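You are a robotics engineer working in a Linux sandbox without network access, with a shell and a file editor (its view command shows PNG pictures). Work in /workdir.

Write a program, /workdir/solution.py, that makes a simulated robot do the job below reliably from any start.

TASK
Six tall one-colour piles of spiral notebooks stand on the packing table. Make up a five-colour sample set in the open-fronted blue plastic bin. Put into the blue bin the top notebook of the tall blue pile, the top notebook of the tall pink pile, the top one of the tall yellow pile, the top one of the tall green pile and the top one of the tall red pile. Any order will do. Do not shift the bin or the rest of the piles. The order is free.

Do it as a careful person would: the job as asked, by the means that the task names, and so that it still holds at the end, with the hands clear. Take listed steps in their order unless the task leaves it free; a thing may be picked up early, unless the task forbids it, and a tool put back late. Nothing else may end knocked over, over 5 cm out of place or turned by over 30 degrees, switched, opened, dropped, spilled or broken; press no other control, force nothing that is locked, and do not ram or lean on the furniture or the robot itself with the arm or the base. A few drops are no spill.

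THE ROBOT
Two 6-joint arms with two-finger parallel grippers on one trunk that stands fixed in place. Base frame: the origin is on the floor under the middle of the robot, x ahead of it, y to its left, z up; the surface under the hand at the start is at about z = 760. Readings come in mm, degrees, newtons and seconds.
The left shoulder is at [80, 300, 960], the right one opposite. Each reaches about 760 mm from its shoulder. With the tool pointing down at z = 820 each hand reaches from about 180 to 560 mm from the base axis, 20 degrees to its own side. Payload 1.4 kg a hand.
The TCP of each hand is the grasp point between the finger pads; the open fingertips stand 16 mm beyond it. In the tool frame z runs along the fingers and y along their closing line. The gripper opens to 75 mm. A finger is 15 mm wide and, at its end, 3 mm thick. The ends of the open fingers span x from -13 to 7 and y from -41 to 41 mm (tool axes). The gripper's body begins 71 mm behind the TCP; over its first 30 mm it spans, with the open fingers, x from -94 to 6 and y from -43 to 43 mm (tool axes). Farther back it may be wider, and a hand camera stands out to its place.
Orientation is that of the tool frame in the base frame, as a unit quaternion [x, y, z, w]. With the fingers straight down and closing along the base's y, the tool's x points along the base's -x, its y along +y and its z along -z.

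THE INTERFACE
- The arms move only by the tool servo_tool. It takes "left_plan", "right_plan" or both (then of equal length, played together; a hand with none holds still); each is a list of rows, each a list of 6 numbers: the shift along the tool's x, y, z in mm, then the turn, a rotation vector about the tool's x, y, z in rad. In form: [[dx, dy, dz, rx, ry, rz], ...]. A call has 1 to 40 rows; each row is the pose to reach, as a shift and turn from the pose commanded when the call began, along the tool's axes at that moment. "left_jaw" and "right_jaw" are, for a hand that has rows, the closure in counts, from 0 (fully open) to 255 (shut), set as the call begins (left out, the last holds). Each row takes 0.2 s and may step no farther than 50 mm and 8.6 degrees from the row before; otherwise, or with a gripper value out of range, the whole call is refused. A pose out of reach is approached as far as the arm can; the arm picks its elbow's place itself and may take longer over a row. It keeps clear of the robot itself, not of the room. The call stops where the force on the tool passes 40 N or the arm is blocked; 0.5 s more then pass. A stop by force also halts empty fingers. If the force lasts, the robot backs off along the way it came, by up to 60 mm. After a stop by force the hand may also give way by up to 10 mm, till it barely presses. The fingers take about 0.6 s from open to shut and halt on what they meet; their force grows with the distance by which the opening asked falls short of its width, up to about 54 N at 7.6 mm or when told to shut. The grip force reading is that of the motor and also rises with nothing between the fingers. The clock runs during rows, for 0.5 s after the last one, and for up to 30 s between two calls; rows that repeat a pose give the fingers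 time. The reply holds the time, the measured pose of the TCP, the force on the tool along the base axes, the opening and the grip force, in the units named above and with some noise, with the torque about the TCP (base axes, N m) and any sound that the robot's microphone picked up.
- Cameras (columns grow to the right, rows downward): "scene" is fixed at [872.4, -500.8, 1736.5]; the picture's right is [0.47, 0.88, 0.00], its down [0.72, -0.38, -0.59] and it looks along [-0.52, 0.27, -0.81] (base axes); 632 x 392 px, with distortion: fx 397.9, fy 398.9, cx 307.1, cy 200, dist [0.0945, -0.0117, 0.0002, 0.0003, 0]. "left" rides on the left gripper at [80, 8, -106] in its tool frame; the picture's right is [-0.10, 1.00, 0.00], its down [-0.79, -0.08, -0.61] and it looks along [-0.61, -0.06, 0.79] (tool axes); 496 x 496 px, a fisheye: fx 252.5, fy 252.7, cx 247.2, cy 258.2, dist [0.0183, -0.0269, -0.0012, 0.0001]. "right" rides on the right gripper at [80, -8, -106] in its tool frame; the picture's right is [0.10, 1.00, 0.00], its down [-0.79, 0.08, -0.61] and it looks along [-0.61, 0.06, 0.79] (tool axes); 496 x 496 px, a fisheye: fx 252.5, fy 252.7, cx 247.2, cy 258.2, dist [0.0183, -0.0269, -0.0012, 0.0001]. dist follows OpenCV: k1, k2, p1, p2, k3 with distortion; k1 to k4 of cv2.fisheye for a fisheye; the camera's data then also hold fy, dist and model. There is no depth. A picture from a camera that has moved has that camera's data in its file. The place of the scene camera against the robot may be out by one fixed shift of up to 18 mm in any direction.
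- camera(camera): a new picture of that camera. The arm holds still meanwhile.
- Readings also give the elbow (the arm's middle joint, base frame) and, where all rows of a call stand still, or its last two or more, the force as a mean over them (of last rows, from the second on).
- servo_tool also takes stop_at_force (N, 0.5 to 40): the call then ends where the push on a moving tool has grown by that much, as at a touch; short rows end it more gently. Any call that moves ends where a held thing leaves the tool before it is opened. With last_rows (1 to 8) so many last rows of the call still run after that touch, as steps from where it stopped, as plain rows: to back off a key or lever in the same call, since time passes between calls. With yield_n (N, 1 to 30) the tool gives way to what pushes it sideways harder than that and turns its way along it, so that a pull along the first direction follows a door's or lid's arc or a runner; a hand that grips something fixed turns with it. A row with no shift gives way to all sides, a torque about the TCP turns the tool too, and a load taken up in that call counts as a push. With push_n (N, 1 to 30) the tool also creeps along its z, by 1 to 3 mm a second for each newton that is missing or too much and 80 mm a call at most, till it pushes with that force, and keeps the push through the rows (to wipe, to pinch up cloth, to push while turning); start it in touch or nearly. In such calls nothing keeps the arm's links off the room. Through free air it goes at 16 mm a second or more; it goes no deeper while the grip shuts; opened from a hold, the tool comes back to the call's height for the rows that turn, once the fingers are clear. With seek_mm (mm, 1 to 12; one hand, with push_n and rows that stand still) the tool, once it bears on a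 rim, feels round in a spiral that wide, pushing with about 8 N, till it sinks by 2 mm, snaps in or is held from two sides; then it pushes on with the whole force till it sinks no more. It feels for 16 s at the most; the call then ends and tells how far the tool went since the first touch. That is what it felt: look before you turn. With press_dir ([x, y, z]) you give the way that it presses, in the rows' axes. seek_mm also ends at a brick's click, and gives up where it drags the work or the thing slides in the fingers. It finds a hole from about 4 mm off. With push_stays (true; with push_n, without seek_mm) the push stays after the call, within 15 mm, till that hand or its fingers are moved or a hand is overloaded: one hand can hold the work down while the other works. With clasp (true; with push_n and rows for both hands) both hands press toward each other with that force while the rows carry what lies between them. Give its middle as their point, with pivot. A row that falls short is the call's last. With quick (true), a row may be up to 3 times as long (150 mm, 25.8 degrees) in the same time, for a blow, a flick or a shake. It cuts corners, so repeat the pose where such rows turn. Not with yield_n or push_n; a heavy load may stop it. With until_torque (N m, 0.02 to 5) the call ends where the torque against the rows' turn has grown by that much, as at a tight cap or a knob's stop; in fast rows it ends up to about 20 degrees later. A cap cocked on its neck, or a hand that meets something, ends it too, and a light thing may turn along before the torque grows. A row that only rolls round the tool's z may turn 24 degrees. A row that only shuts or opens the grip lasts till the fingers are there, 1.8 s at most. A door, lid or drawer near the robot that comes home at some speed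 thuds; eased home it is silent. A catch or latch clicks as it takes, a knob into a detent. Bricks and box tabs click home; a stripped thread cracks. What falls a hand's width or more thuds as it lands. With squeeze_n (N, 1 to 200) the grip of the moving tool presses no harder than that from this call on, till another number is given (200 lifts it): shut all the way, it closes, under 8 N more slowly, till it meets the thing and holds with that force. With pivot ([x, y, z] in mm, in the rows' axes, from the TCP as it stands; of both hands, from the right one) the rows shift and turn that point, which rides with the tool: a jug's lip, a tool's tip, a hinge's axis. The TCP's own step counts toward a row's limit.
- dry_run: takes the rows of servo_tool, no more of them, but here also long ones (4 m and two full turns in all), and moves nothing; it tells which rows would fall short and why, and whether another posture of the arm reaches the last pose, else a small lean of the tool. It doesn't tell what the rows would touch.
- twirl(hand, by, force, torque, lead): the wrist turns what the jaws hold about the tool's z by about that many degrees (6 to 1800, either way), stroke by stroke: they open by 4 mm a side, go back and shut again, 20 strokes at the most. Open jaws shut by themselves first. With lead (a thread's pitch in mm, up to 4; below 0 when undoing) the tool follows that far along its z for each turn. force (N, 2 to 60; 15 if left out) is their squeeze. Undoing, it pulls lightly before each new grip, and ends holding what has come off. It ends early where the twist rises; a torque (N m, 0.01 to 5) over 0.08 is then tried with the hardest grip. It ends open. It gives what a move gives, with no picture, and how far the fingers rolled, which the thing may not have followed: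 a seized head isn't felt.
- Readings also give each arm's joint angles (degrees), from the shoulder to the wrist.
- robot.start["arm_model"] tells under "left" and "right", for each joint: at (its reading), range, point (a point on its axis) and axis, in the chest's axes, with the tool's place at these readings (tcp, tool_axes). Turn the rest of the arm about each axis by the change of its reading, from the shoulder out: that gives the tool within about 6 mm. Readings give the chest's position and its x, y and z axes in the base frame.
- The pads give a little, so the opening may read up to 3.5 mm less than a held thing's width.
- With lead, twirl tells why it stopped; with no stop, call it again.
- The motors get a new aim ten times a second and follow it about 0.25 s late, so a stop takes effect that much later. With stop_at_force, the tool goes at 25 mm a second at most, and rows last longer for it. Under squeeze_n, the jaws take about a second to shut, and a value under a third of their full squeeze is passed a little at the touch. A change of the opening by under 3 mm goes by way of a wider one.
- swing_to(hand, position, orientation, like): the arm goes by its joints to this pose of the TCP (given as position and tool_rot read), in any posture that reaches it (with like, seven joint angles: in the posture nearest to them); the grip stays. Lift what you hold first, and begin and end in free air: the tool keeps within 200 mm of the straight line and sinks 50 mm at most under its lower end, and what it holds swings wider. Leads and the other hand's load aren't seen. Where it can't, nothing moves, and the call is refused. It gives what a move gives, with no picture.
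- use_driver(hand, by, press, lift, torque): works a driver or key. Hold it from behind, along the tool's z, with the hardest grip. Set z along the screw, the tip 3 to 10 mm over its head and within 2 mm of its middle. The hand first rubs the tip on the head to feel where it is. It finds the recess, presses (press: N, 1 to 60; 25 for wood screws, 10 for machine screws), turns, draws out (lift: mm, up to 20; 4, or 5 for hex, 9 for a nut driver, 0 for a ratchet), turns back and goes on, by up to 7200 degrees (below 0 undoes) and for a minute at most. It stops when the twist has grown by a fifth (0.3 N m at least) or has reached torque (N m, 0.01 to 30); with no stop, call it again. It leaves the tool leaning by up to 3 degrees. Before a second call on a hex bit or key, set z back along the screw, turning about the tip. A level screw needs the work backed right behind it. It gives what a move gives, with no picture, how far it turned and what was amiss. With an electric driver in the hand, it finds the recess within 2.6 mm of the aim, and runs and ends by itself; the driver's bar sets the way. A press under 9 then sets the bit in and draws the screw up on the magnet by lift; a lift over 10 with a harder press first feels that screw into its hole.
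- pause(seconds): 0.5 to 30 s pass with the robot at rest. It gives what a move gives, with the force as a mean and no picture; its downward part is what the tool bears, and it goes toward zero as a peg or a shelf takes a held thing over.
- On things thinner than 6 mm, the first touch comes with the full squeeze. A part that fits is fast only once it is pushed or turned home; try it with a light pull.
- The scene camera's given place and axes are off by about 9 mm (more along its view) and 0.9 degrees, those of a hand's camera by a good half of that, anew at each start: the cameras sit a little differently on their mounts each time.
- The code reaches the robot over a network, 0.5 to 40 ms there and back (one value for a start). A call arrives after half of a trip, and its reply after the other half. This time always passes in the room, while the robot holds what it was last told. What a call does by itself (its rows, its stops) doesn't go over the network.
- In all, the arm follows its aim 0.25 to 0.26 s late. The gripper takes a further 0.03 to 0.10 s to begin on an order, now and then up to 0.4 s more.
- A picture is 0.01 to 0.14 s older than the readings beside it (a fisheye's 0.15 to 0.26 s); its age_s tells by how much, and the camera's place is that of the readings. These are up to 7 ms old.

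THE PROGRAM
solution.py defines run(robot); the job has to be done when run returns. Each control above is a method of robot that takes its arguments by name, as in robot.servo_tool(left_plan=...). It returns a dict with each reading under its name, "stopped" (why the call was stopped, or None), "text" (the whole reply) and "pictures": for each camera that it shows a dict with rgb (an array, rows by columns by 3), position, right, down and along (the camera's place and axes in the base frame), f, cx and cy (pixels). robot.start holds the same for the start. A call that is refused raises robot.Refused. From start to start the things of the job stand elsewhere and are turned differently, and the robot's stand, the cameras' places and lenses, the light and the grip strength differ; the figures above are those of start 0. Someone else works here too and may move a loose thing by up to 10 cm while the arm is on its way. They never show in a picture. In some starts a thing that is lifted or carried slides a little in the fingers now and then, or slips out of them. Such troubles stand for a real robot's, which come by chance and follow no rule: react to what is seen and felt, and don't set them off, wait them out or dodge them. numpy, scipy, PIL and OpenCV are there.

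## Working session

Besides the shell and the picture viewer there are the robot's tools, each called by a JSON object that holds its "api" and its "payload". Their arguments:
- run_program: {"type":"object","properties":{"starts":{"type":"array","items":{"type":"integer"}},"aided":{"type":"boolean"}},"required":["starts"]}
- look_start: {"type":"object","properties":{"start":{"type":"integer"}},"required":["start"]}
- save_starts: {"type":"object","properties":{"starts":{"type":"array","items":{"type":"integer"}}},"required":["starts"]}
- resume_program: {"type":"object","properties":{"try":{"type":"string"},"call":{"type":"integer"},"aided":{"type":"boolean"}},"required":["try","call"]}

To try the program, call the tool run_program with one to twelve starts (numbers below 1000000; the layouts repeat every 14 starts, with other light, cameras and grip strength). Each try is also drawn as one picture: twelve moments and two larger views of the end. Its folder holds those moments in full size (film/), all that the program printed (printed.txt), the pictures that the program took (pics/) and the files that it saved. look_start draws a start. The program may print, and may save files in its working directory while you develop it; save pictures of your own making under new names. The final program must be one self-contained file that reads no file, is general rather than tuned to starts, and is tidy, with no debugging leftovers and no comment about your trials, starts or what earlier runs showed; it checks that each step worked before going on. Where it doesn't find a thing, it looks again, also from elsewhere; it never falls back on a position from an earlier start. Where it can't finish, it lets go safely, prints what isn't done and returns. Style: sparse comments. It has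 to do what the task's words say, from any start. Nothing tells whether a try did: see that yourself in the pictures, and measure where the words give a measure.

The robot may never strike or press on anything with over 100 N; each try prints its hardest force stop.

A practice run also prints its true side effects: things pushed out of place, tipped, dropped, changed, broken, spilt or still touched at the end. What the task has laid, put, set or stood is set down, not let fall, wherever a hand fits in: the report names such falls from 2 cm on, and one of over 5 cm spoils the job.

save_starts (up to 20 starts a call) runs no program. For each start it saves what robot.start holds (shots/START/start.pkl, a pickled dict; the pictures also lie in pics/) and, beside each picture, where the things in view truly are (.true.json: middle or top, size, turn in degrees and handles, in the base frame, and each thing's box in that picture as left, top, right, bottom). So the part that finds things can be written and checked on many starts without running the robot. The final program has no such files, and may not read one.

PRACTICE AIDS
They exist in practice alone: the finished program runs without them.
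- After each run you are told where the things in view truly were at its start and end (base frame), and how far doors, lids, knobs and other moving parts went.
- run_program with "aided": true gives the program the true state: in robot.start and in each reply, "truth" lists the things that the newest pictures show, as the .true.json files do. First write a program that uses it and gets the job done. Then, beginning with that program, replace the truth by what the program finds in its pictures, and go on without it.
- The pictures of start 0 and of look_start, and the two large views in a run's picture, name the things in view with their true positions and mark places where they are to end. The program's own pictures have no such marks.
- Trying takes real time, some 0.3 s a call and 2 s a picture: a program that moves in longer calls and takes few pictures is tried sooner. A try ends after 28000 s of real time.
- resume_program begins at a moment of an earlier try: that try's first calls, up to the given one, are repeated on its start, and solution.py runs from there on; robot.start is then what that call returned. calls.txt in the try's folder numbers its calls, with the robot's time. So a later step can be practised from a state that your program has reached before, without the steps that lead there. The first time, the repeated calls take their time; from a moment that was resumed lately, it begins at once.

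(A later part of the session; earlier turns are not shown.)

```bash
cd /workdir; ls runs | tail -30; cat runs/018_start119/notes.txt | head -150; cat runs/018_start119/printed.txt
```

```text
010_start8
010_start9
013_start101
013_start103
013_start104
013_start105
013_start106
013_start107
013_start108
013_start110
013_start111
013_start112
013_start113
013_start114
014_start104
015_start104
016_start104
017_start104
018_start115
018_start117
018_start118
018_start119
018_start120
018_start121
018_start122
018_start124
018_start125
018_start126
018_start127
018_start128
  true bin ([457.0, 362.0, 822.0], 100.0)
survey 0.20 ['blue', 'pink', 'yellow', 'green', 'red']
find_bin 0.20
find_bin 0.87
choose left (1, 20, 0) 4.81
bin 0.87 [-1.9  5.9  9.8 -0.7  0.6  0.4]
   bias [ 0.4  1.   0.5 -0.6  0.3  0.1] [ 0.   0.   0.5 -0.5 -0.4 -0. ]
choose left (1, 20, 0) 5.08
above blue left (1, 20, 0) 0.76 [-3.2 17.2  6.2 -1.8 -6.4  2.8]
   bias [-0.   1.4  0.   0.   0.9  0.8] [-6.4 10.   2.7 -1.1 -5.9  1.6] [708.6 -40.5 914.7]
sight 0.88 [-8.2  7.7  2.7 -1.4  2.9 -0.3]
before [-2.4  0.7  2.   0.4 -0.1  0. ]
sight 0.89 [ 1.4 -1.8  0.2  0.2  0.1 -0.3]
edge [ 0.1  2.1  0.5  0.1 -0.  -0.2]
sight 0.89 [ 1.3 -0.3 -2.  -0.1 -0.1  0. ]
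under [ 1.3 -0.3 -2.1] [ 1.1  2.2 -0.4  0.1 -0.  -0.3]
gap 7.80
  true away [663.0, -23.0, 982.0] 21 [954.0, 1010.0] [-14.1  -3.9  81.5]
(-1, 0, 66, 1) 5
bin 0.94 [ 3.6  3.8  1.6 -0.3  0.3  0.1]
   bias [ 0.1  1.5  0.  -0.1  1.   0.9] [ 0.   0.   0.9 -0.3  0.2  0. ]
(-1, 0, 66, 1) 5
bin 0.93 [ 5.6  2.8 -3.9 -1.4  0.4 -1.1]
   bias [ 0.4  1.5 -0.2  0.2  1.3  0.7] [ 0.   0.  -2.1 -1.3  0.5  0. ]
deepest [5.4 0.6 1.9] 764.00
  true down [532.0, 387.0, 823.0] 66 [763.0, 883.0] [-26.8  -2.9  65.6]
laid [ 0.  -0.3 -1.3  0.   0.   0. ]
bin 0.91 [-4.9  1.1  3.  -0.6  0.2 -0.2]
   bias [0.5 1.4 0.1 0.1 1.5 0.7] [ 0.   0.   2.2 -0.4  0.1  0. ]
area 80.00
choose left (1, 25, 0) 3.40
above pink left (1, 25, 0) 0.81 [ 2.8  2.3  3.4 -2.7 -0.5 -0.2]
   bias [ 0.5  1.5 -0.   0.2  1.6  1. ] [ 2.6  2.2  2.7 -2.3 -0.4 -0.4] [716.2  66.7 914.7]
sight 0.88 [-5.6  6.4  2.5  0.3 -1.7  0.8]
before [ 1.  -1.4  0.8  0.3  0.4  0.1]
sight 0.86 [-0.   0.  -0.3  0.1 -0.  -0. ]
edge [ 0.2  2.3  0.4  0.3 -0.1 -0.4]
sight 0.87 [ 0.5  0.  -1.7  0.  -0.3  0.2]
under [ 0.5 -0.2 -2. ] [-0.   2.5  0.6 -0.3 -0.2 -0.1]
gap 7.80
  true away [674.0, 81.0, 989.0] 25 [956.0, 1023.0] [-18.8  -4.   79.6]
(-1, 0, 74, 1) 8
bin 0.94 [ 0.3 -3.1  1.5 -0.5  0.1  0.5]
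   bias [0.5 1.5 0.1 0.2 1.7 1. ] [ 0.   0.   1.2 -0.4  0.1  0. ]
(-1, 0, 74, 1) 8
bin 0.94 [ 3.6  1.6 -6.9 -0.4  0.1 -1.1]
   bias [0.6 1.2 0.2 0.3 1.8 1. ] [ 0.   0.  -4.8 -0.6  0.2  0. ]
deepest [3.7 1.3 6.3] 774.00
  true down [539.0, 385.0, 837.0] 76 [773.0, 900.0] [-30.3  -1.   66.4]
laid [-0.2  3.  -0.8 -0.3  0.1  0.2]
bin 0.84 [-4.6  0.8 -1.4 -0.4 -0.1  0. ]
   bias [0.7 1.1 0.3 0.3 1.9 1. ] [ 0.   0.  -1.  -0.4 -0.1 -0. ]
area 96.80
choose left (1, 25, 0) 2.77
above yellow left (1, 25, 0) 0.55 [-5.2  7.4 -3.   7.6 -3.3 -5. ]
   bias [0.6 1.2 0.1 0.4 1.7 0.5] [-5.2  6.3 -3.   7.2 -3.3 -4.8] [710.3 189.2 909. ]
WEAK 0.60 [ 18.8  -3.3 -16.4  -1.4  -3.7   2.1]
sight 0.61 [ 22.7  -8.  -35.3  -7.4  10.1  -7.1]
SETBACK yellow lost sight of the notebook
choose left (1, 25, 0) 6.16
above green left (1, 25, 0) 0.79 [-18.2   2.1  18.5  -1.5  -3.8  10.7]
   bias [ 0.5  1.5 -0.3  0.7  1.8  0.7] [-17.    1.3  17.6  -1.4  -3.6  10.5] [711.9 313.  929.6]
sight 0.87 [-3.5 -6.  -2.5 -1.7  0.6  0. ]
before [-0.4 -0.7  1.3  0.7 -0.2  0.3]
sight 0.86 [-0.1 -0.3  0.5 -0.1 -0.1 -0.1]
edge [ 0.2 -0.3  0.7  0.4  0.  -0.1]
sight 0.86 [ 1.7  1.9 -2.1 -0.1  0.4 -0.3]
under [ 1.7  2.2 -1.6] [ 0.6  1.3  0.5  0.3  0.  -0. ]
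gap 7.80
  true away [666.0, 315.0, 998.0] 25 [963.0, 1033.0] [-19.5  -8.1  76.6]
(-1, 0, 74, 1) 9
bin 0.85 [-1.2 -2.9  0.1 -0.4 -0.1  1.1]
   bias [ 0.5  1.5 -0.3  0.7  1.9  0.8] [ 0.   0.   0.1 -0.4 -0.1 -0. ]
(-1, 0, 74, 1) 9
bin 0.85 [ 4.3  2.2 -5.1 -0.4  0.2 -0.8]
   bias [ 0.6  1.4 -0.2  0.8  2.   0.8] [ 0.   0.  -4.5 -0.7  0.1  0. ]
deepest [4.  0.1 5.2] 784.00
  true down [539.0, 390.0, 846.0] 75 [784.0, 908.0] [-23.4  -1.7  66.5]
laid [ 1.1 -1.   0.8 -0.2  0.1  0.4]
bin 0.82 [-2.6  2.2 -1.1 -0.4 -0.2 -0.2]
   bias [ 0.6  1.3 -0.2  0.8  2.   0.8] [ 0.   0.  -1.  -0.4 -0.2 -0. ]
area 86.24
choose left (1, 25, 0) 5.87
above red left (1, 25, 0) 0.83 [ 8.   5.5 27.8  0.7 -3.3  0.6]
   bias [ 0.5  1.4 -0.2  0.9  1.9  0.6] [ 7.8  4.7 26.8  0.5 -3.1  0.6] [716.2 423.5 938.8]
sight 0.89 [-4.5 -2.1 -2.9 -0.8  0.8 -0.5]
before [-0.2  1.1  1.  -0.2  0.   0.2]
sight 0.86 [-0.6 -1.2 -0.4  0.   0.2 -0.1]
edge [1.7 1.6 0.2 0.4 0.2 0.1]
sight 0.87 [ 0.9 -2.6 -1.6 -0.2  0.1 -0.2]
under [ 0.8 -2.4 -1.5] [ 0.7  3.4  0.6 -0.1  0.   0.1]
gap 7.80
  true away [671.0, 420.0, 1010.0] 26 [977.0, 1043.0] [-25.3  -6.5  75.8]
(-1, 0, 74, 1) 10
bin 0.83 [-0.4 -1.2 -0.  -0.2 -0.1  0.9]
   bias [ 0.5  1.4 -0.2  0.9  1.9  0.7] [ 0.   0.  -0.  -0.2 -0.1 -0. ]
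(-1, 0, 74, 1) 10
bin 0.85 [ 4.  -0.6 -4.6 -0.4  0.1 -0.6]
   bias [ 0.5  1.3 -0.2  1.   2.   0.7] [ 0.   0.  -4.3 -0.5  0.   0. ]
deepest [ 2.2 -0.5  6.5] 794.00
  true down [536.0, 388.0, 859.0] 75 [796.0, 921.0] [-24.8  -0.4  65.1]
laid [ 0.7  2.6  1.7 -0.2 -0.2  0.2]
bin 0.83 [-3.   1.9 -0.3 -0.4 -0.1 -0.2]
   bias [ 0.6  1.3 -0.2  1.   2.   0.7] [ 0.   0.  -0.3 -0.4 -0.1 -0. ]
area 102.08
choose left (-1, 25, 0) 5.13
above yellow left (-1, 25, 0) 0.76 [ 36.   13.  -51.8   4.7   7.8  -2. ]
   bias [0.4 1.  0.3 0.7 1.9 0.3] [ 34.9  11.4 -50.8   4.3   7.7  -1.9] [744.  203.6 858.2]
choose left (1, 30, 0) 5.13
above yellow left (1, 30, 0) 0.77 [  7.8 -50.4  -8.    3.6   7.9  -8.7]
   bias [0.5 0.7 0.6 0.4 1.8 0.1] [  7.7 -48.8  -7.    3.4   7.8  -8.4] [754.5 155.3 851.2]
!! STOP 230.40 stopped in row 5 (left hand): the arm was blocked (hand on something outside); the commanded pose is now the measured one
SETBACK yellow the left arm stopped in row 5 (left hand): the arm was blocked (hand on something outside); the commanded pose is now the measured one
choose left (-1, 25, 0) 7.13
above yellow left (-1, 25, 0) 0.49 [101.4 205.3 -69.8   2.6  -3.2   8.2]
find_pile ['blue', 'pink', 'yellow', 'red']
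choose left (1, 20, 0) 9.13
above yellow left (1, 20, 0) 0.63 [-14.2  10.3  12.7  -2.8   3.    1. ]
   bias [0.5 0.9 0.4 0.5 1.8 0.3] [-13.5   9.8  12.6  -2.7   3.    0.9] [709.  189.3 924.6]
WEAK 0.62 [ 12.7  -6.2 -25.1  -4.7   4.5  -3.8]
sight 0.87 [ 15.1 -23.6 -14.4   3.4  -6.    5.9]
before [-0.2 -0.5  1.3  0.3  0.1  0.1]
sight 0.85 [-4.4 -3.3 -1.4 -0.3 -0.2  0. ]
before [ 0.6  1.8 -1.3  0.3 -0.3 -0.6]
sight 0.85 [ 1.   2.6 -1.4 -0.   0.2  0.1]
edge [-1.   1.7  1.6 -0.3  0.3 -0.3]
sight 0.88 [ 9.1  0.4 -1.2 -0.   0.1 -1.4]
under [ 9.1  1.9 -1.1] [-0.2  2.6  0.3  0.1  0.2  0.1]
gap 0.00
SETBACK yellow the fingers missed the notebook
wall 504.96 [352.17270278930664, 104.852303981781] 38.39
yellow: lost sight of the notebook
yellow: the left arm stopped in row 5 (left hand): the arm was blocked (hand on something outside); the commanded pose is now the measured one
yellow: the fingers missed the notebook
Not seen in the bin: yellow
```

```bash
cd /workdir; cat runs/018_start122/notes.txt | head -80; cat runs/018_start122/printed.txt; ls runs/018_start122 runs/018_start122/pics; wc -l dev/*.py | tail -80
```

```text
  true bin ([344.0, -140.0, 822.0], 109.0)
survey 0.55 ['blue', 'pink', 'yellow', 'green', 'red']
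find_bin 0.55
find_bin 0.96
SETBACK blue no arm reaches both the notebook and the bin
SETBACK pink no arm reaches both the notebook and the bin
SETBACK yellow no arm reaches both the notebook and the bin
SETBACK green no arm reaches both the notebook and the bin
SETBACK red no arm reaches both the notebook and the bin
SETBACK blue no arm reaches both the notebook and the bin
SETBACK pink no arm reaches both the notebook and the bin
SETBACK yellow no arm reaches both the notebook and the bin
SETBACK green no arm reaches both the notebook and the bin
SETBACK red no arm reaches both the notebook and the bin
SETBACK blue no arm reaches both the notebook and the bin
SETBACK pink no arm reaches both the notebook and the bin
SETBACK yellow no arm reaches both the notebook and the bin
SETBACK green no arm reaches both the notebook and the bin
SETBACK red no arm reaches both the notebook and the bin
wall 41.54 [21.508859157562256, 7.9135236740112305] 11.59
blue: no arm reaches both the notebook and the bin
pink: no arm reaches both the notebook and the bin
yellow: no arm reaches both the notebook and the bin
green: no arm reaches both the notebook and the bin
red: no arm reaches both the notebook and the bin
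blue: no arm reaches both the notebook and the bin
pink: no arm reaches both the notebook and the bin
yellow: no arm reaches both the notebook and the bin
green: no arm reaches both the notebook and the bin
red: no arm reaches both the notebook and the bin
blue: no arm reaches both the notebook and the bin
pink: no arm reaches both the notebook and the bin
yellow: no arm reaches both the notebook and the bin
green: no arm reaches both the notebook and the bin
red: no arm reaches both the notebook and the bin
Not seen in the bin: blue, pink, yellow, green, red
runs/018_start122:
calls.txt
film
film.png
log.pkl
notes.txt
pics
printed.txt
solution.py

runs/018_start122/pics:
000_left.json
000_left.png
000_right.json
000_right.png
000_scene.json
000_scene.png
007_scene.json
007_scene.png
008_scene.json
008_scene.png
010_left.json
010_left.png
   132 dev/arm.py
    54 dev/arm0.py
    72 dev/arm1.py
    99 dev/arm2.py
   128 dev/arm3.py
    51 dev/cam.py
    15 dev/collect.py
    10 dev/collect2.py
    41 dev/dbg.py
    32 dev/e1.py
    66 dev/e2.py
   383 dev/job.py
   174 dev/job1.py
   201 dev/job2.py
   360 dev/job3.py
   131 dev/kin.py
    10 dev/mont.py
     8 dev/old_tool_axes.py
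   196 dev/plan.py
    36 dev/replay.py
   359 dev/see.py
   351 dev/see0.py
   357 dev/seeA.py
   353 dev/seeB.py
   353 dev/seeC.py
   357 dev/seeD.py
     8 dev/show.py
    15 dev/stats.py
     2 dev/strip.py
    33 dev/t1.py
    24 dev/t10.py
    24 dev/t11.py
     5 dev/t12.py
    18 dev/t13.py
    36 dev/t14.py
    19 dev/t15.py
    16 dev/t16.py
    20 dev/t17.py
     9 dev/t18.py
    21 dev/t19.py
    14 dev/t2.py
    26 dev/t20.py
    12 dev/t21.py
    19 dev/t22.py
    13 dev/t23.py
    13 dev/t24.py
    10 dev/t25.py
    12 dev/t26.py
    16 dev/t27.py
     6 dev/t28.py
    16 dev/t29.py
     7 dev/t3.py
    14 dev/t30.py
    29 dev/t31.py
    33 dev/t32.py
    26 dev/t33.py
    13 dev/t34.py
    20 dev/t35.py
    16 dev/t36.py
    23 dev/t37.py
    17 dev/t38.py
    46 dev/t39.py
    23 dev/t4.py
    27 dev/t40.py
    23 dev/t41.py
    16 dev/t42.py
     7 dev/t43.py
    44 dev/t44.py
    10 dev/t45.py
    10 dev/t46.py
    32 dev/t5.py
    18 dev/t6.py
    15 dev/t7.py
    54 dev/t8.py
    13 dev/t9.py
    28 dev/util.py
  5300 total
```

```bash
cd /workdir/dev; cat job.py
```

```text
PILE_TOP = 912.0
TRIES, LIFTS = 3, 4


def side_by_side(A, B):
    x, y, _ = apply(inv(A), B[:3, 3])
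    return 70 < abs(y) < 560 and abs(x) < 25 + 0.12 * abs(y) and gap(levelled(A), levelled(B))[1] < 21


def find_piles(view):
    """The top notebook of each pile in a wide view; those that stand in one row count more."""
    found = {c: notebook_places(view, c, (550, 0), 700, [PILE_TOP], range(-90, 91, 10), 3) for c in HUES}

    def merit(colour, score, T):
        beside = [max([s for s, other in found[c] if side_by_side(T, other)], default=0) for c in HUES if c != colour]
        return score + 0.3 * sum(beside)

    best = {c: max([(merit(c, s, T), T) for s, T in found[c]], key=lambda f: f[0], default=(0, None)) for c in HUES}
    return {c: T for c, (score, T) in best.items() if score > 1.0}


def notebook_near(view, colour, guess, radius):
    x, y, z = guess[:3, 3]
    headings = heading_of(guess) + np.array([-10, 0, 10])
    places = notebook_places(view, colour, (x, y), radius, z + np.array([-28, -14, 0, 14, 28]), headings, 3)
    fits = [fit_notebook(view, colour, T, [30, 30, 30, 5, 5, 10]) for _, T in places]
    fits = [(T, score - 0.02 * max(0, gap(T, levelled(T))[1] - 7)) for T, score in fits]
    return max(fits, key=lambda fit: fit[1], default=(guess, 0.0))


def standing(bin_):
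    return pose(turn(UP, heading_of(bin_)), [bin_[0, 3], bin_[1, 3], BENCH])


def bin_near(view, guess, radius, spread):
    """The bin within this radius; it counts as unmoved unless another place fits clearly better."""
    steps = np.arange(-radius, radius + 1, 45)
    T, score = best_bin(view, [guess @ shift(x, y) for x in steps for y in steps], spread)
    if radius and T is not None:
        T, score = best_bin(view, [standing(T) @ spin(UP, deg) for deg in (-12, 0, 12)], spread)
    unmoved = best_bin(view, [guess], [3, 3, 2, 0.5, 0.5, 1], rough=())
    return unmoved if unmoved[1] > max(0.6, score - 0.08) else (T, score)


def bin_anywhere(view):
    return best_bin(view, bin_guesses(view), [60, 60, 15, 3, 3, 40] if view.fisheye else [60, 60, 10, 1, 1, 40])


@contextmanager
def reported(what):
    try:
        yield
    except Setback as setback:
        print(f"{what}: {setback}")
        note("SETBACK", what, setback)


class Job:
    def __init__(self, robot):
        self.robot = robot
        self.arms = [Arm(robot, "left"), Arm(robot, "right")]
        self.active = None
        self.bin, self.hover, self.stack = None, None, []
        self.books, self.from_afar, self.tried = {}, set(), []
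        self.waiting, self.done = list(HUES), []
        self.lifted_from = {}

    def scene(self):
        return View(self.robot.camera(camera="scene")["pictures"]["scene"])

    def boxes(self):
        return pile_boxes(self.books.values()) + [CHEST]

    def travel(self, arm, goal):
        if self.active is not arm:
            self.park()
        self.active = arm
        arm.travel(goal, self.boxes() + [TABLES] + ([] if self.bin is None else [bin_block(self.bin, 20)]))

    def park(self):
        if self.active:
            self.travel(self.active, self.active.rest)
        self.active = None

    def views(self):
        """Pictures from one place after another, for things that have to be searched for."""
        self.park()
        yield self.scene()
        for arm, yaw in product(self.arms, (15, -20, -55)):
            if arm.load is None:
                self.travel(arm, arm.lookout(yaw))
                yield arm.look()

    def survey(self):
        for arm in self.arms:
            self.active = arm
            arm.way_out = [shift(0, 0, 90) @ arm.now]
            self.park()
        view = self.scene()
        self.books = find_piles(view)
        self.from_afar = set(self.books)
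        T, score = bin_anywhere(view)
        note("survey", score, list(self.books))
        if score > 0.55:
            self.bin = standing(T)

    def find_bin(self):
        for view in self.views():
            T, score = bin_anywhere(view)
            note("find_bin", score)
            if score > 0.55:
                self.bin = standing(T)
                return
        raise Setback("the bin is nowhere to be seen")

    def find_pile(self, colour):
        for view in self.views():
            found = find_piles(view)
            note("find_pile", list(found))
            if colour in found and (colour not in self.books or gap(found[colour], self.books[colour])[0] > 40):
                self.books = found | self.books | {colour: found[colour]}
                return
        raise Setback("its pile is nowhere to be seen")

    def see_bin(self, arm, guess, radius):
        view = arm.look()
        T, score = bin_near(view, guess, radius, [10, 10, 3, 0.6, 0.6, 4] if arm.sightings else [30, 30, 12, 3, 3, 10])
        note("bin", score, offset(guess, T) if T is not None else None)
        if score < 0.5:
            T, score = bin_anywhere(view)
            note("anywhere", score)
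        if score < 0.5:
            self.find_bin()
            raise Setback("the bin was not where it had seemed to be")
        far, angle = gap(T, guess)
        same = angle < 12 and far < (40 if arm.sightings else 80)
        T = arm.learn(T, self.bin if same else standing(T), np.array([20, 20, 4, 2, 2, 4]))
        view.T = arm.now @ arm.camera.mount
        self.bin = standing(T)
        note("   bias", arm.kin.bias, offset(self.bin, T))
        return T, view

    def choose(self, colour):
        """The arm, grasp and placing that suit both this notebook and the bin best."""
        boxes, places = self.boxes(), {}
        best, least = None, np.inf
        for (base, grasp), arm in product(GRASPS, self.arms):
            base += 1.5 * (self.active not in (None, arm))
            base += 2 * sum((c == colour and a is arm) * (1 + (g == grasp)) for c, a, g in self.tried)
            if base >= least or arm.holds():
                continue
            cost = base + pick_cost(arm.kin, self.books[colour], grasp, boxes + [bin_block(self.bin, 20)])
            key = arm, grasp.side, grasp.skew
            if cost < least and key not in places:
                places[key] = best_place(arm.kin, self.bin, self.stack, hold(grasp), boxes, least - base)
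            if cost < least and places[key][0] and cost + places[key][2] < least:
                best, least = (arm, grasp, places[key][1]), cost + places[key][2]
        if best is None:
            raise Setback("no arm reaches both the notebook and the bin")
        note("choose", best[0].side, best[1], least)
        return best

    def approach(self, colour):
        """Brings a hand above the notebook and finds it there."""
        if self.bin is None:
            self.find_bin()
        if colour not in self.books:
            self.find_pile(colour)
        for _ in range(5):
            guess = self.books[colour]
            arm, grasp, placing = self.choose(colour)
            self.hover = placing.hover
            if not arm.sightings:
                self.travel(arm, shift(0, 0, 20) @ self.hover)
                self.see_bin(arm, self.bin, 90)
                continue
            self.travel(arm, pick_poses(guess, grasp).above)
            view = arm.look()
            book, score = notebook_near(view, colour, guess, 60)
            if score < 0.6:
                book, score = notebook_near(view, colour, guess, 160)
            note("above", colour, arm.side, grasp, score, offset(guess, book))
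            if score < 0.55:
                self.tried.append((colour, arm, grasp))
                self.find_pile(colour)
                continue
            if gap(guess, book)[0] < 70:
                book = arm.learn(book, guess, np.array([20, 20, 12, 3, 3, 5]))
                view.T = arm.now @ arm.camera.mount
            note("   bias", arm.kin.bias, offset(guess, book), book[:3, 3])
            self.update_piles(view, colour, book)
            if gap(guess, book)[0] < 50 and pick_cost(arm.kin, book, grasp, [bin_block(self.bin, 10)]) < 7:
                return arm, grasp, book
        raise Setback("no steady view of the notebook")

    def update_piles(self, view, colour, book):
        error = shift(*(book - self.books[colour])[:2, 3])
        if colour in self.from_afar and np.linalg.norm(error[:3, 3]) < 60:
            for other in self.from_afar:
                self.books[other] = error @ self.books[other]
        self.from_afar.discard(colour)
        self.books[colour] = levelled(book)
        for other in HUES.keys() - self.books.keys():
            T, score = notebook_near(view, other, levelled(book), 250)
            note("other", other, score, T[:3, 3])
            if score > 0.55 and side_by_side(book, T):
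                self.books[other] = levelled(T)

    def sight(self, arm, colour, book):
        view = arm.look()
        seen, score = fit_notebook(view, colour, book, [10, 10, 10, 3, 3, 4])
        if score < 0.7:
            note("WEAK", score, offset(book, seen))
            seen, score = max((seen, score), notebook_near(view, colour, book, 45), key=lambda fit: fit[1])
        note("sight", score, offset(book, seen))
        if score < 0.62:
            raise Setback("lost sight of the notebook")
        return seen

    def one_layer_down(self, colour, book):
        """Whether this is the notebook that lay under one that has been lifted and lost."""
        if colour not in self.lifted_from:
            return False
        arm, joints, relative = self.lifted_from[colour]
        ahead, _, above = apply(inv(levelled(arm.kin.forward(joints) @ relative)), book[:3, 3])
        note("again", ahead, above)
        return above < -LAYER / 2 and ahead > 0

    def pinch(self, colour):
        """Creeps up on the notebook, looking again at each stop, and shuts the fingers on its near end."""
        arm, grasp, book = self.approach(colour)
        self.tried.append((colour, arm, grasp))
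        for stage, within, steady in (("before", 4, 14), ("edge", 2, 7)):
            for _ in range(3):
                poses = pick_poses(book, grasp)
                arm.way_out = [shift(*-8 * book[:3, 0]) @ poses.before, poses.above]
                arm.settle(getattr(poses, stage), within, step=5 * within)
                book, before = self.sight(arm, colour, book), book
                note(stage, offset(getattr(poses, stage), arm.now))
                if gap(book, before)[0] < steady:
                    break
            else:
                raise Setback("the notebook shows in a new place each time")
        if self.one_layer_down(colour, book):
            self.waiting.remove(colour)
            raise Setback("the notebook is no longer on its pile")
        poses, sighting = pick_poses(book, grasp), (arm, arm.joints, inv(arm.now) @ book)
        arm.settle(poses.under, 2.5, step=8)
        pushed = apply(inv(book) @ self.sight(arm, colour, book), NEAR_EDGE) - NEAR_EDGE
        note("under", pushed, offset(poses.under, arm.now))
        if pushed[0] > 10 or abs(pushed[2]) > 6:
            raise Setback("the finger did not get under the notebook")
        arm.way_out.insert(0, poses.under)
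        arm.settle(poses.shut, 3, step=8)
        arm.grip(255)
        note("gap", arm.opening)
        if arm.opening > THICK and not arm.holds():
            arm.grip(0)
            raise Setback("the fingers met more than one notebook")
        arm.way_out = [poses.lifted, poses.away]
        if not arm.holds():
            raise Setback("the fingers missed the notebook")
        self.tried.pop()
        self.lifted_from[colour] = sighting
        arm.load, arm.way_in = hold(grasp), [arm.kin.inverse(T) for T in poses]
        return arm

    def lift(self, colour):
        for _ in range(LIFTS):
            arm = self.pinch(colour)
            with reported(colour):
                arm.withdraw()
            held(arm, "away")
            if arm.holds():
                return arm
        raise Setback("the notebook keeps slipping out of the fingers")

    def put_back(self, arm):
        poses = Pick(*map(arm.kin.forward, arm.way_in))
        self.travel(arm, poses.away)
        arm.settle(poses.lifted, 4)
        arm.settle(poses.shut, 3, step=8)
        arm.grip(0)
        arm.load, arm.way_out = None, [poses.under, poses.before, poses.above]

    def placing(self, arm, bin_):
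        lean, poses, _ = best_place(arm.kin, bin_, self.stack, arm.load, self.boxes())
        if poses is None:
            raise Setback("this hand does not get into the bin")
        note(lean, len(poses.lay))
        return lean, poses

    def place(self, arm):
        """Stands the notebook in the bin, loosens the grip and lets the notebook down on the lower finger."""
        self.travel(arm, self.placing(arm, self.bin)[1].hover)
        bin_, _ = self.see_bin(arm, self.bin, 90)
        lean, poses = self.placing(arm, bin_)
        if gap(arm.now, poses.hover)[0] > 45:
            self.travel(arm, poses.hover)
            bin_, _ = self.see_bin(arm, bin_, 0)
            poses = place_poses(arm.kin, bin_, self.stack, arm.load, lean, self.boxes())[0] or poses
        arm.settle(poses.hover, 6)
        self.hover, arm.way_out = poses.hover, [poses.hover]
        arm.settle(poses.low, 5)
        close, _ = self.see_bin(arm, bin_, 0)
        if gap(close, bin_)[0] > 25:
            raise Setback("the bin has moved")
        poses = place_poses(arm.kin, close, self.stack, arm.load, lean, self.boxes())[0] or poses
        arm.way_out.insert(0, poses.low)
        arm.settle(shift(0, 0, 16) @ poses.down, 3, step=10)
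        arm.glide(shift(0, 0, 6) @ poses.down, step=4)
        lag, sag = arm.lag, arm.sag
        with reported("setting down"):
            arm.glide(poses.deepest, step=3)
        note("deepest", (arm.now - poses.down)[:3, 3], poses.lying[2, 3] + 750)
        held(arm, "down")
        arm.sag = sag
        arm.glide(poses.loose, step=4, lag=lag, jaw=200)
        arm.load, arm.way_out = None, poses.out
        self.stack.append(shift(15 * lean.way) @ poses.lying)
        arm.grip(0, 3)
        if poses.lay:
            arm.glide(*poses.lay, step=8)
            note("laid", offset(poses.lay[-1], arm.now))

    def lies_in_bin(self, arm, colour):
        for rise in (0, 40, 80):
            with reported("looking into the bin"):
                if gap(arm.now, shift(0, 0, rise) @ self.hover)[0] > 25:
                    self.travel(arm, shift(0, 0, rise) @ self.hover)
                bin_, view = self.see_bin(arm, self.bin, 45)
                note("area", area_in_bin(view, colour, bin_))
                if area_in_bin(view, colour, bin_) > 25:
                    return True
        return False

    def transfer(self, colour):
        arm = self.lift(colour)
        placed = len(self.stack)
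        for _ in range(TRIES):
            with reported(colour):
                self.place(arm)
            if not arm.holds():
                break
        else:
            return self.put_back(arm)
        if len(self.stack) > placed:
            self.waiting.remove(colour)
        arm.withdraw()
        if not self.lies_in_bin(arm, colour):
            raise Setback("the notebook does not show in the bin")
        self.done.append(colour)
        if colour in self.waiting:
            self.waiting.remove(colour)
            self.stack.append(shift(0, 0, BIN_FLOOR + LAYER * (len(self.stack) + 1)))

    def work(self):
        tries = dict.fromkeys(HUES, 0)
        while any(tries[colour] < TRIES for colour in self.waiting):
            colour = min(self.waiting, key=lambda c: (tries[c], c not in self.books))
            tries[colour] += 1
            with reported(colour):
                self.transfer(colour)

    def finish(self):
        for arm in self.arms:
            if arm.holds():
                with reported("putting back"):
                    self.put_back(arm)
        with reported("parking"):
            self.park()
        missing = [colour for colour in HUES if colour not in self.done]
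        print("Not seen in the bin: " + ", ".join(missing) if missing else "All five notebooks lie in the bin.")


def run(robot):
    job = Job(robot)
    with reported("surveying"):
        job.survey()
    job.work()
    job.finish()
```

```bash
cd /workdir/dev; cat see.py
```

```text
def sample(image, uv):
    flat = uv.reshape(-1, uv.shape[-2], 2).astype(np.float32)
    return cv2.remap(image, flat, None, cv2.INTER_LINEAR).reshape(uv.shape[:-1] + image.shape[2:])


def blur(image, sigma):
    return cv2.GaussianBlur(image.astype(np.float32), (0, 0), sigma)


def gradients(image):
    return cv2.Sobel(image, -1, 1, 0) / 8, cv2.Sobel(image, -1, 0, 1) / 8


def tint(view, hue, core, rim):
    """How strongly each pixel shows this hue: fully within `core` degrees, not at all past `rim`."""
    r, g, b = np.moveaxis(blur(view.rgb, 0.5), -1, 0)
    u, v = r - (g + b) / 2, 0.866 * (g - b)
    off = np.abs((np.degrees(np.arctan2(v, u)) - hue + 180) % 360 - 180)
    return (np.hypot(u, v) * np.clip((rim - off) / (rim - core), 0, 1)).astype(np.float32)


def along_lines(lines, spacing):
    points, directions = [], []
    for a, b in np.array(lines, float):
        n = max(2, int(np.linalg.norm(b - a) / spacing))
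        points.append(a + (b - a) * ((np.arange(n) + 0.5) / n)[:, None])
        directions.append(np.tile(unit(b - a), (n, 1)))
    return np.vstack(points), np.vstack(directions)


def with_normals(view, T, points, directions):
    """Pixels and image normals of edge points; T takes them to camera coordinates."""
    uv = view.pixels(apply(T, points))
    t = view.pixels(apply(T, points + directions)) - uv
    return uv, t[:, ::-1] * [1, -1] / np.maximum(np.linalg.norm(t, axis=1, keepdims=True), 1e-9)


def flow(view, T, points):
    """Pixel motion of points for each mm and degree that their frame T moves."""
    base = view.pixels(apply(T, points))
    steps = np.diag([1, 1, 1] + [np.radians(1)] * 3) * 0.1
    return np.stack([(view.pixels(apply(T @ from_six(s), points)) - base) * 10 for s in steps], -1)


def moved(T, step):
    return T @ from_six(np.r_[step[:3], np.radians(step[3:])])


def offset(A, B):
    d = six(inv(A) @ B)
    return np.r_[d[:3], np.degrees(d[3:])]


def solve_step(J, residual, weight, drift, spread):
    """One Gauss-Newton step with a prior; `drift` is how far the pose has left the prior."""
    stiff = 1 / np.square(spread)
    H = (J.T * weight) @ J + np.diag(stiff)
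    return np.linalg.solve(H, (J.T * weight) @ residual - stiff * drift)


def nearest_edge(response, uv, normals, reach):
    """Signed distance to the best edge along each normal, and its strength."""
    o = np.arange(-reach, reach + 0.01, 0.25)
    r = response(uv[:, None] + o[:, None] * normals[:, None], normals[:, None])
    j = (r * np.exp(-0.5 * (o / reach) ** 2)).argmax(1)
    return o[j], r[np.arange(len(j)), j] * (np.abs(o[j]) < reach)


class HandCamera:
    """Keeps the camera's true place on the gripper, found from the outline of the open fingers."""
    OUTER = [(4.7, 40.3, 16), (5.3, 44.6, -11.2), (6.3, 59.9, -51)]
    PAD_NEAR = [(4.3, 37.5, 16), (5.9, 40.6, -56)]
    PAD_FAR = [(-10.1, 37.4, 10.5), (-49.4, 39.8, -34.2)]

    def __init__(self, picture, tool):
        self.given = inv(tool) @ View(picture).T
        self.mount = self.given
        self.edges = []
        lines = np.array([self.OUTER[:2], self.OUTER[1:], self.PAD_NEAR, self.PAD_FAR])
        self.points, self.directions = along_lines(np.r_[lines, lines * [1, -1, 1]], 3.0)

    def response(self, uv, n):
        each = [np.linalg.norm(sample(gx, uv) * n[..., :1] + sample(gy, uv) * n[..., 1:], axis=-1)
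                for gx, gy in self.edges]
        return np.mean(np.sqrt(np.minimum(each, 1.0)), 0) ** 2

    def calibrate(self, view):
        self.edges.append(gradients(blur(np.sqrt(view.rgb + 8.0), 1.0)))
        T0 = inv(self.given)
        _, n = with_normals(view, T0, self.points, self.directions)
        grid = np.mgrid[-13.5:14:1.5, -13.5:14:1.5, -30:31:2.0].reshape(3, -1).T
        uv = view.pixels(apply(T0, self.points) + grid[:, None])
        T = shift(*grid[np.sqrt(self.response(uv, n[None])).mean(1).argmax()]) @ T0
        for reach in (4, 3, 2, 2, 2, 2):
            uv, n = with_normals(view, T, self.points, self.directions)
            miss, strength = nearest_edge(self.response, uv, n, reach)
            weight = np.minimum(strength / 0.3, 1) ** 2 / (1 + (miss / 0.8) ** 2)
            J = np.einsum("ni,nij->nj", n, flow(view, T, self.points))
            T = moved(T, solve_step(J, miss, weight, offset(T0, T), [8, 8, 8, 0.3, 0.3, 0.3]))
        self.mount = inv(T)

    def view(self, picture, tool, opening):
        view = View(picture)
        if opening > 74 and len(self.edges) < 5:
            self.calibrate(view)
        view.T = tool @ self.mount
        y, seen = opening / 2, inv(self.mount)
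        finger = np.array([(5, y - 1, 17), (5, y + 4, 17), (-10, y - 1, 12), (-65, y, -55), (7, y + 28, -58),
                           (7, y, -64), (-20, y + 28, -101)])
        body = np.array([(7, s * 62, z) for s in (-1, 1) for z in (-62, -85, -125)] + [(7, 0, -62), (0, 0, -150)])
        pinched = np.array([(30, 6, 0), (30, -6, 0), (-70, 6, 0), (-70, -6, 0), (70, 9, 135), (70, -9, 135)])
        hidden = np.zeros(view.rgb.shape[:2], np.uint8)
        for part in [finger, finger * [1, -1, 1], body] + [pinched] * (opening < 2 * THICK):
            cv2.fillConvexPoly(hidden, cv2.convexHull(view.pixels(apply(seen, part)).astype(np.int32)), 1)
        rows, columns = np.indices(hidden.shape)
        hidden[np.hypot(columns - view.c[0], rows - view.c[1]) > 1.07 * view.f[0]] = 1
        view.free = 1.0 - cv2.dilate(hidden, np.ones((5, 5), np.uint8)).astype(np.float32)
        return view


# A notebook's frame: x from the label end to the far end, y away from the spiral, origin on the cover.
BOOK_LOW, BOOK_HIGH = np.array([-62.5, -35.0, -8.0]), np.array([62.5, 41.0, 0.0])
LENGTH, THICK = 125.0, 8.0
HUES = {"blue": (196, 16, 26), "pink": (325, 17, 26), "yellow": (53, 9, 20), "green": (134, 18, 45),
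        "red": (5, 14, 22)}


def cover_print():
    """A cover at 4 px a mm in three layers: the card, the teeth at its ends and the label. Rows run along y."""
    card, teeth, label = np.ones((304, 500), np.float32), *np.zeros((2, 304, 500), np.float32)

    def px(x, y):
        return int(round(4 * (x + 62.5))), int(round(4 * (y + 35)))

    for y, end in product(np.arange(-35, 40, 7.6), (-1, 1)):
        cv2.fillConvexPoly(teeth, np.array([px(62.5 * end, y), px(54.5 * end, y + 3.8), px(62.5 * end, y + 7.6)]), 1)
    for x in np.arange(-56.5, 58, 6.27):
        cv2.circle(card, px(x, -30.7), 5, 0.05, -1)
        cv2.line(card, px(x, -30.7), px(x + 1, -35), 0.15, 4)
    cv2.rectangle(label, px(-26, -18), px(0, 31), 1, 3)
    cv2.rectangle(label, px(-21.8, -11), px(-13.2, 23.5), 0.5, -1)
    cv2.rectangle(label, px(-7.6, -13), px(-4.6, 25.5), 0.3, -1)
    return blur(np.dstack([card, teeth * card, label]), 1.5)


COVER = cover_print()


def usual_mix(colour):
    """How much of its hue each layer of a cover adds in ordinary light."""
    return np.array([1, -0.2, -0.2 if colour == "yellow" else -0.8], np.float32)


def fit_notebook(view, colour, guess, spread, scales=(2.0, 1.6, 1.2, 0.8)):
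    """Aligns a drawn notebook with the picture; gives its pose and how well the two agree (0 to 1)."""
    camera, (hue, core, rim) = inv(view.T), HUES[colour]
    corners = np.array([(x, y, 0) for x in (-62.5, 0, 62.5) for y in (-35, 41)])
    uv = view.project(apply(guess, corners))
    zoom = min(1.0, np.ptp(uv, axis=0).max() / 110)
    low = np.maximum(uv.min(0) - 26 * zoom, 0).astype(int)
    high = np.minimum(uv.max(0) + 26 * zoom, view.rgb.shape[1::-1]).astype(int)
    if (high - low).min() < 16 or np.ptp(uv, axis=0).max() > 330:
        return guess, 0.0
    window = np.s_[low[1]:high[1], low[0]:high[0]]
    seen, free = tint(view, hue, core + 7, rim + 7)[window], view.free[window]
    fine = np.stack(np.meshgrid(*[np.arange(a, b, 0.5) - 0.25 for a, b in zip(low, high)]), -1)
    rays = view.rays(fine).reshape(fine.shape[:2] + (3,)).astype(np.float32)

    def halve(image):
        return cv2.resize(image.astype(np.float32), seen.shape[::-1], interpolation=cv2.INTER_AREA)

    def draw(T):
        eye = inv(camera @ T).astype(np.float32)
        d = rays @ eye[:3, :3].T + 1e-9
        a, b = (BOOK_LOW - eye[:3, 3]).astype(np.float32) / d, (BOOK_HIGH - eye[:3, 3]).astype(np.float32) / d
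        enter, leave = np.minimum(a, b).max(-1), np.maximum(a, b).min(-1)
        hit = (enter < leave) & (enter > 0)
        spot = np.clip(eye[:3, 3] + d * np.where(hit, enter, np.abs(b[..., 2]))[..., None], BOOK_LOW, BOOK_HIGH)
        cover = hit & (spot[..., 2] > -0.01)
        layers = halve(cover[..., None] * sample(COVER, np.clip(4 * (spot - BOOK_LOW)[..., :2] - 0.5, 0, [499, 303])))
        return layers @ usual_mix(colour), layers, halve(hit), halve(spot)

    def centred(T):
        shade, _, solid, _ = draw(T)
        pad = int(24 * zoom)
        mask = cv2.dilate((solid > 0.5).astype(np.uint8), np.ones((3, 3), np.uint8)) * free
        wide = np.pad(blur(seen, 1.2), pad, mode="edge")
        match = cv2.matchTemplate(wide, blur(shade, 1.2), cv2.TM_CCOEFF_NORMED, mask=mask)
        row, column = np.unravel_index(np.where(match <= 1, match, 0).argmax(), match.shape)
        J = flow(view, camera @ T, corners)[..., :3].mean(0)
        return T @ shift(*np.linalg.pinv(J) @ [column - pad, row - pad])

    T, score = centred(guess), 0.0
    past_spiral = (inv(guess) @ view.T)[1, 3] < -35
    for scale in scales:
        sigma = max(0.7, scale * zoom)
        target = blur(seen, np.sqrt(sigma ** 2 - 0.4))
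        for _ in range(4):
            shade, layers, solid, spot = draw(T)
            distance = cv2.distanceTransform((solid < 0.5).astype(np.uint8), cv2.DIST_L2, 3)
            use = (distance < 1 + sigma) & (free > 0.5)
            if (use & (shade > 0.5)).sum() < 150:
                return T, 0.0
            outside = (distance > 1.5 * sigma) * free
            behind = blur(seen * outside, 2 * sigma) / np.maximum(blur(outside, 2 * sigma), 1e-3)
            behind = np.minimum(behind, np.median(seen[shade > 0.5])) * (1 - solid)
            u, v = spot[..., 0] / 60, spot[..., 1] / 40
            wired = past_spiral * layers[..., 0] * np.clip((-29.5 - spot[..., 1]) / 1.5, 0, 1)
            light = [shade, solid, layers[..., 1], layers[..., 2], shade * u, shade * v]
            if scale < 1.5:
                light += [shade * u * u, shade * u * v, shade * v * v, wired, wired * u]
            light = [blur(k, sigma) for k in light]
            A, rest = np.stack([k[use] for k in light], 1), (target - blur(behind, sigma))[use]
            damping = np.diag(np.r_[1e-3, len(A) * np.array([0.02, 0.004, 0.001]), np.ones(len(light) - 4)])
            gain = np.linalg.solve(A.T @ A + damping, A.T @ rest)
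            if gain[0] < 12:
                return T, 0.0
            model = sum(g * k for g, k in zip(gain, light)) + blur(behind, sigma)
            error = (target - model)[use] / gain[0]
            slope = np.stack([g[use] for g in gradients(model.astype(np.float32))], 1) / gain[0]
            J = -np.einsum("ni,nij->nj", slope, flow(view, camera @ T, spot[use]))
            weight = 1 / (1 + (error / (0.35 if scale > 1.5 else 0.15)) ** 2) / (0.3 * sigma) ** 2
            T = moved(T, 1.3 * solve_step(J, error, weight, offset(guess, T), spread))
        detail = [(k - blur(k, 4 * sigma))[use] for k in (target, model)]
        score = np.corrcoef(*detail)[0, 1] * min(1.0, 1.3 * (solid * free).sum() / solid.sum())
    return T, float(score)


def notebook_places(view, colour, centre, radius, heights, headings, count):
    """The likeliest level poses of a cover, from the picture laid flat at each height."""
    step, size = 2.5, int(2 * (radius + 85) / 2.5)
    art = np.pad(cv2.resize(COVER @ usual_mix(colour), (50, 30), interpolation=cv2.INTER_AREA), 3)
    art = blur(art, 0.8)
    seen = tint(view, *HUES[colour]) * view.free
    grid = (np.indices((size, size))[::-1].transpose(1, 2, 0) - (size - 1) / 2) * step
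    found = []
    for heading in headings:
        for z in heights:
            T = pose(turn(UP, heading), [centre[0], centre[1], z])
            flat = blur(sample(seen, view.project(apply(T, np.dstack([grid, 0 * grid[..., 0]])))), 0.8)
            match = cv2.matchTemplate(flat, art, cv2.TM_CCOEFF_NORMED)
            match *= np.clip(cv2.matchTemplate(flat, art, cv2.TM_CCORR) / art.sum() / 70, 0, 1)
            peaks = (match == cv2.dilate(match, np.ones((9, 9), np.uint8))) & (match > 0.3)
            for row, column in np.argwhere(peaks):
                x, y = grid[row, column] + (np.array(art.shape[::-1]) - 1) / 2 * step
                found.append((match[row, column], T @ shift(x, y - 3, 0)))
    best = []
    for score, T in sorted(found, key=lambda f: -f[0]):
        if all(gap(T, other)[0] > 14 or gap(T, other)[1] > 25 for _, other in best):
            best.append((score, T))
            if len(best) == count:
                break
    return best


# The bin's frame: x from the open front to the back wall, origin under the middle of its floor.
BIN_LONG, BIN_WIDE, BIN_TALL, BIN_LIP, BIN_FLOOR = 116.5, 73.5, 125.0, 65.0, 4.0
BIN_HUE, BENCH = (224, 9, 17), 760.0


def bin_walls():
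    a, b, h = BIN_LONG, BIN_WIDE, BIN_TALL
    walls = [[(-a, s * b, 0), (a, s * b, 0), (a, s * b, h), (-a, s * b, h)] for s in (-1, 1)]
    walls += [[(x, -b, 0), (x, b, 0), (x, b, z), (x, -b, z)] for x, z in ((a, h), (-a, BIN_LIP))]
    return np.array(walls + [[(-a, -b, 0), (a, -b, 0), (a, b, 0), (-a, b, 0)]], float)


def bin_outline(view, T):
    walls = bin_walls()
    t = np.linspace(0, 1, 8, endpoint=False)[:, None]
    rims = walls[:, :, None] + (np.roll(walls, -1, 1) - walls)[:, :, None] * t
    mask = np.zeros(view.rgb.shape[:2], np.uint8)
    for rim in view.project(apply(T, rims.reshape(len(walls), -1, 3))):
        cv2.fillPoly(mask, [np.round(np.clip(rim, -2000, 2000) * 8).astype(np.int32)], 1, shift=3)
    return mask.astype(np.float32)


def bin_colours(view):
    """How much each pixel looks like the bin's plastic, and how much like a coloured cover."""
    bright = blur(view.rgb, 0.5).max(-1) + 25
    blue = np.clip((tint(view, *BIN_HUE) / bright - 0.07) / 0.18, 0, 1)
    disc = cv2.getStructuringElement(cv2.MORPH_ELLIPSE, (11, 11) if view.fisheye else (3, 3))
    blue = cv2.morphologyEx(blue.astype(np.float32), cv2.MORPH_CLOSE, disc)
    cover = np.clip((tint(view, 0, 180, 181) / bright - 0.2) / 0.15, 0, 1) * (1 - blue)
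    return blue, cover.astype(np.float32)


def bin_agreement(view, blue, cover, T):
    """Share of the drawn bin that is blue, less the share of its surround that is blue too."""
    mask = bin_outline(view, T)
    width = 2 * int(np.sqrt(mask.sum()) / 14) + 3
    ring = (cv2.dilate(mask, np.ones((width, width), np.uint8)) - mask) * view.free
    mask *= view.free * (1 - 0.8 * cover)
    if mask.sum() < 400:
        return 0.0
    return float((blue * mask).sum() / mask.sum() - (blue * ring).sum() / max(ring.sum(), 1))


def fit_bin(view, blue, guess, spread, reaches):
    """Draws the bin's outline onto the blue in the picture; gives its pose and the share of outline met."""
    walls = bin_walls()[:4]
    points, directions = along_lines([(w[i - 1], w[i]) for w in walls for i in range(4)], 5.0)
    points[:, 2] -= BIN_TALL / 2
    gx, gy = gradients(blur(blue, 1.0))
    clear = cv2.erode(view.free, np.ones((5, 5), np.uint8), borderValue=0)
    up, camera = shift(0, 0, BIN_TALL / 2), inv(view.T)
    T, met = guess @ up, 0.0

    def response(uv, n):
        return -(sample(gx, uv) * n[..., 0] + sample(gy, uv) * n[..., 1]) * sample(clear, uv)

    for reach in reaches:
        mask = bin_outline(view, T @ inv(up))
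        uv, n = with_normals(view, camera @ T, points, directions)
        outward = sample(mask, uv - 2.5 * n) - sample(mask, uv + 2.5 * n)
        use = (np.abs(outward) > 0.8) & (sample(clear, uv) > 0.99)
        if use.sum() < 20:
            return guess, 0.0
        n = n[use] * np.sign(outward[use])[:, None]
        miss, strength = nearest_edge(response, uv[use], n, reach)
        weight = np.clip(strength / 0.15, 0, 1) / (1 + (miss / max(1.0, reach / 2.5)) ** 2) / max(2.0, reach / 2) ** 2
        J = np.einsum("ni,nij->nj", n, flow(view, camera @ T, points[use]))
        T = moved(T, solve_step(J, miss, weight, offset(guess @ up, T), spread))
        met = np.mean((strength > 0.06) & (np.abs(miss) < 2))
    return T @ inv(up), float(met)


def best_bin(view, guesses, spread, rough=(24, 18, 12, 8, 5, 4, 3, 3)):
    """Fits the bin from each guess; gives the best pose and its score (0 to 1)."""
    blue, cover = bin_colours(view)
    best = None, 0.0
    for guess in guesses:
        T, _ = fit_bin(view, blue, guess, spread, rough)
        T, met = fit_bin(view, blue, T, spread, (8, 5, 4, 3, 3))
        score = np.sqrt(met) * bin_agreement(view, blue, cover, T)
        if score > best[1]:
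            best = T, score
    return best


def bin_guesses(view):
    """The bin at every heading on the largest blue patches of a picture."""
    blue = (bin_colours(view)[0] * view.free > 0.5).astype(np.uint8)
    solid = cv2.dilate(cv2.morphologyEx(blue, cv2.MORPH_OPEN, np.ones((3, 3), np.uint8)), np.ones((7, 7), np.uint8))
    _, _, stats, middles = cv2.connectedComponentsWithStats(solid)
    largest = [i for i in 1 + np.argsort(-stats[1:, cv2.CC_STAT_AREA])[:2] if stats[i, cv2.CC_STAT_AREA] > 800]
    spots = [view.on_level(middles[i], BENCH + BIN_TALL / 2)[0] for i in largest]
    return [pose(turn(UP, heading), [x, y, BENCH])
            for x, y, _ in spots if np.hypot(x, y) < 900 for heading in range(0, 360, 30)]


def area_in_bin(view, colour, bin_):
    """Square centimetres of this cover colour that show within the bin."""
    grid = np.mgrid[-110:111:4.0, -68:69:4.0, 25:26].reshape(3, -1).T
    uv = view.project(apply(bin_, grid))[None]
    strength = tint(view, *HUES[colour]) / (blur(view.rgb, 0.5).max(-1) + 25)
    return 0.16 * float((sample(strength * view.free, uv) > 0.33).sum())
```

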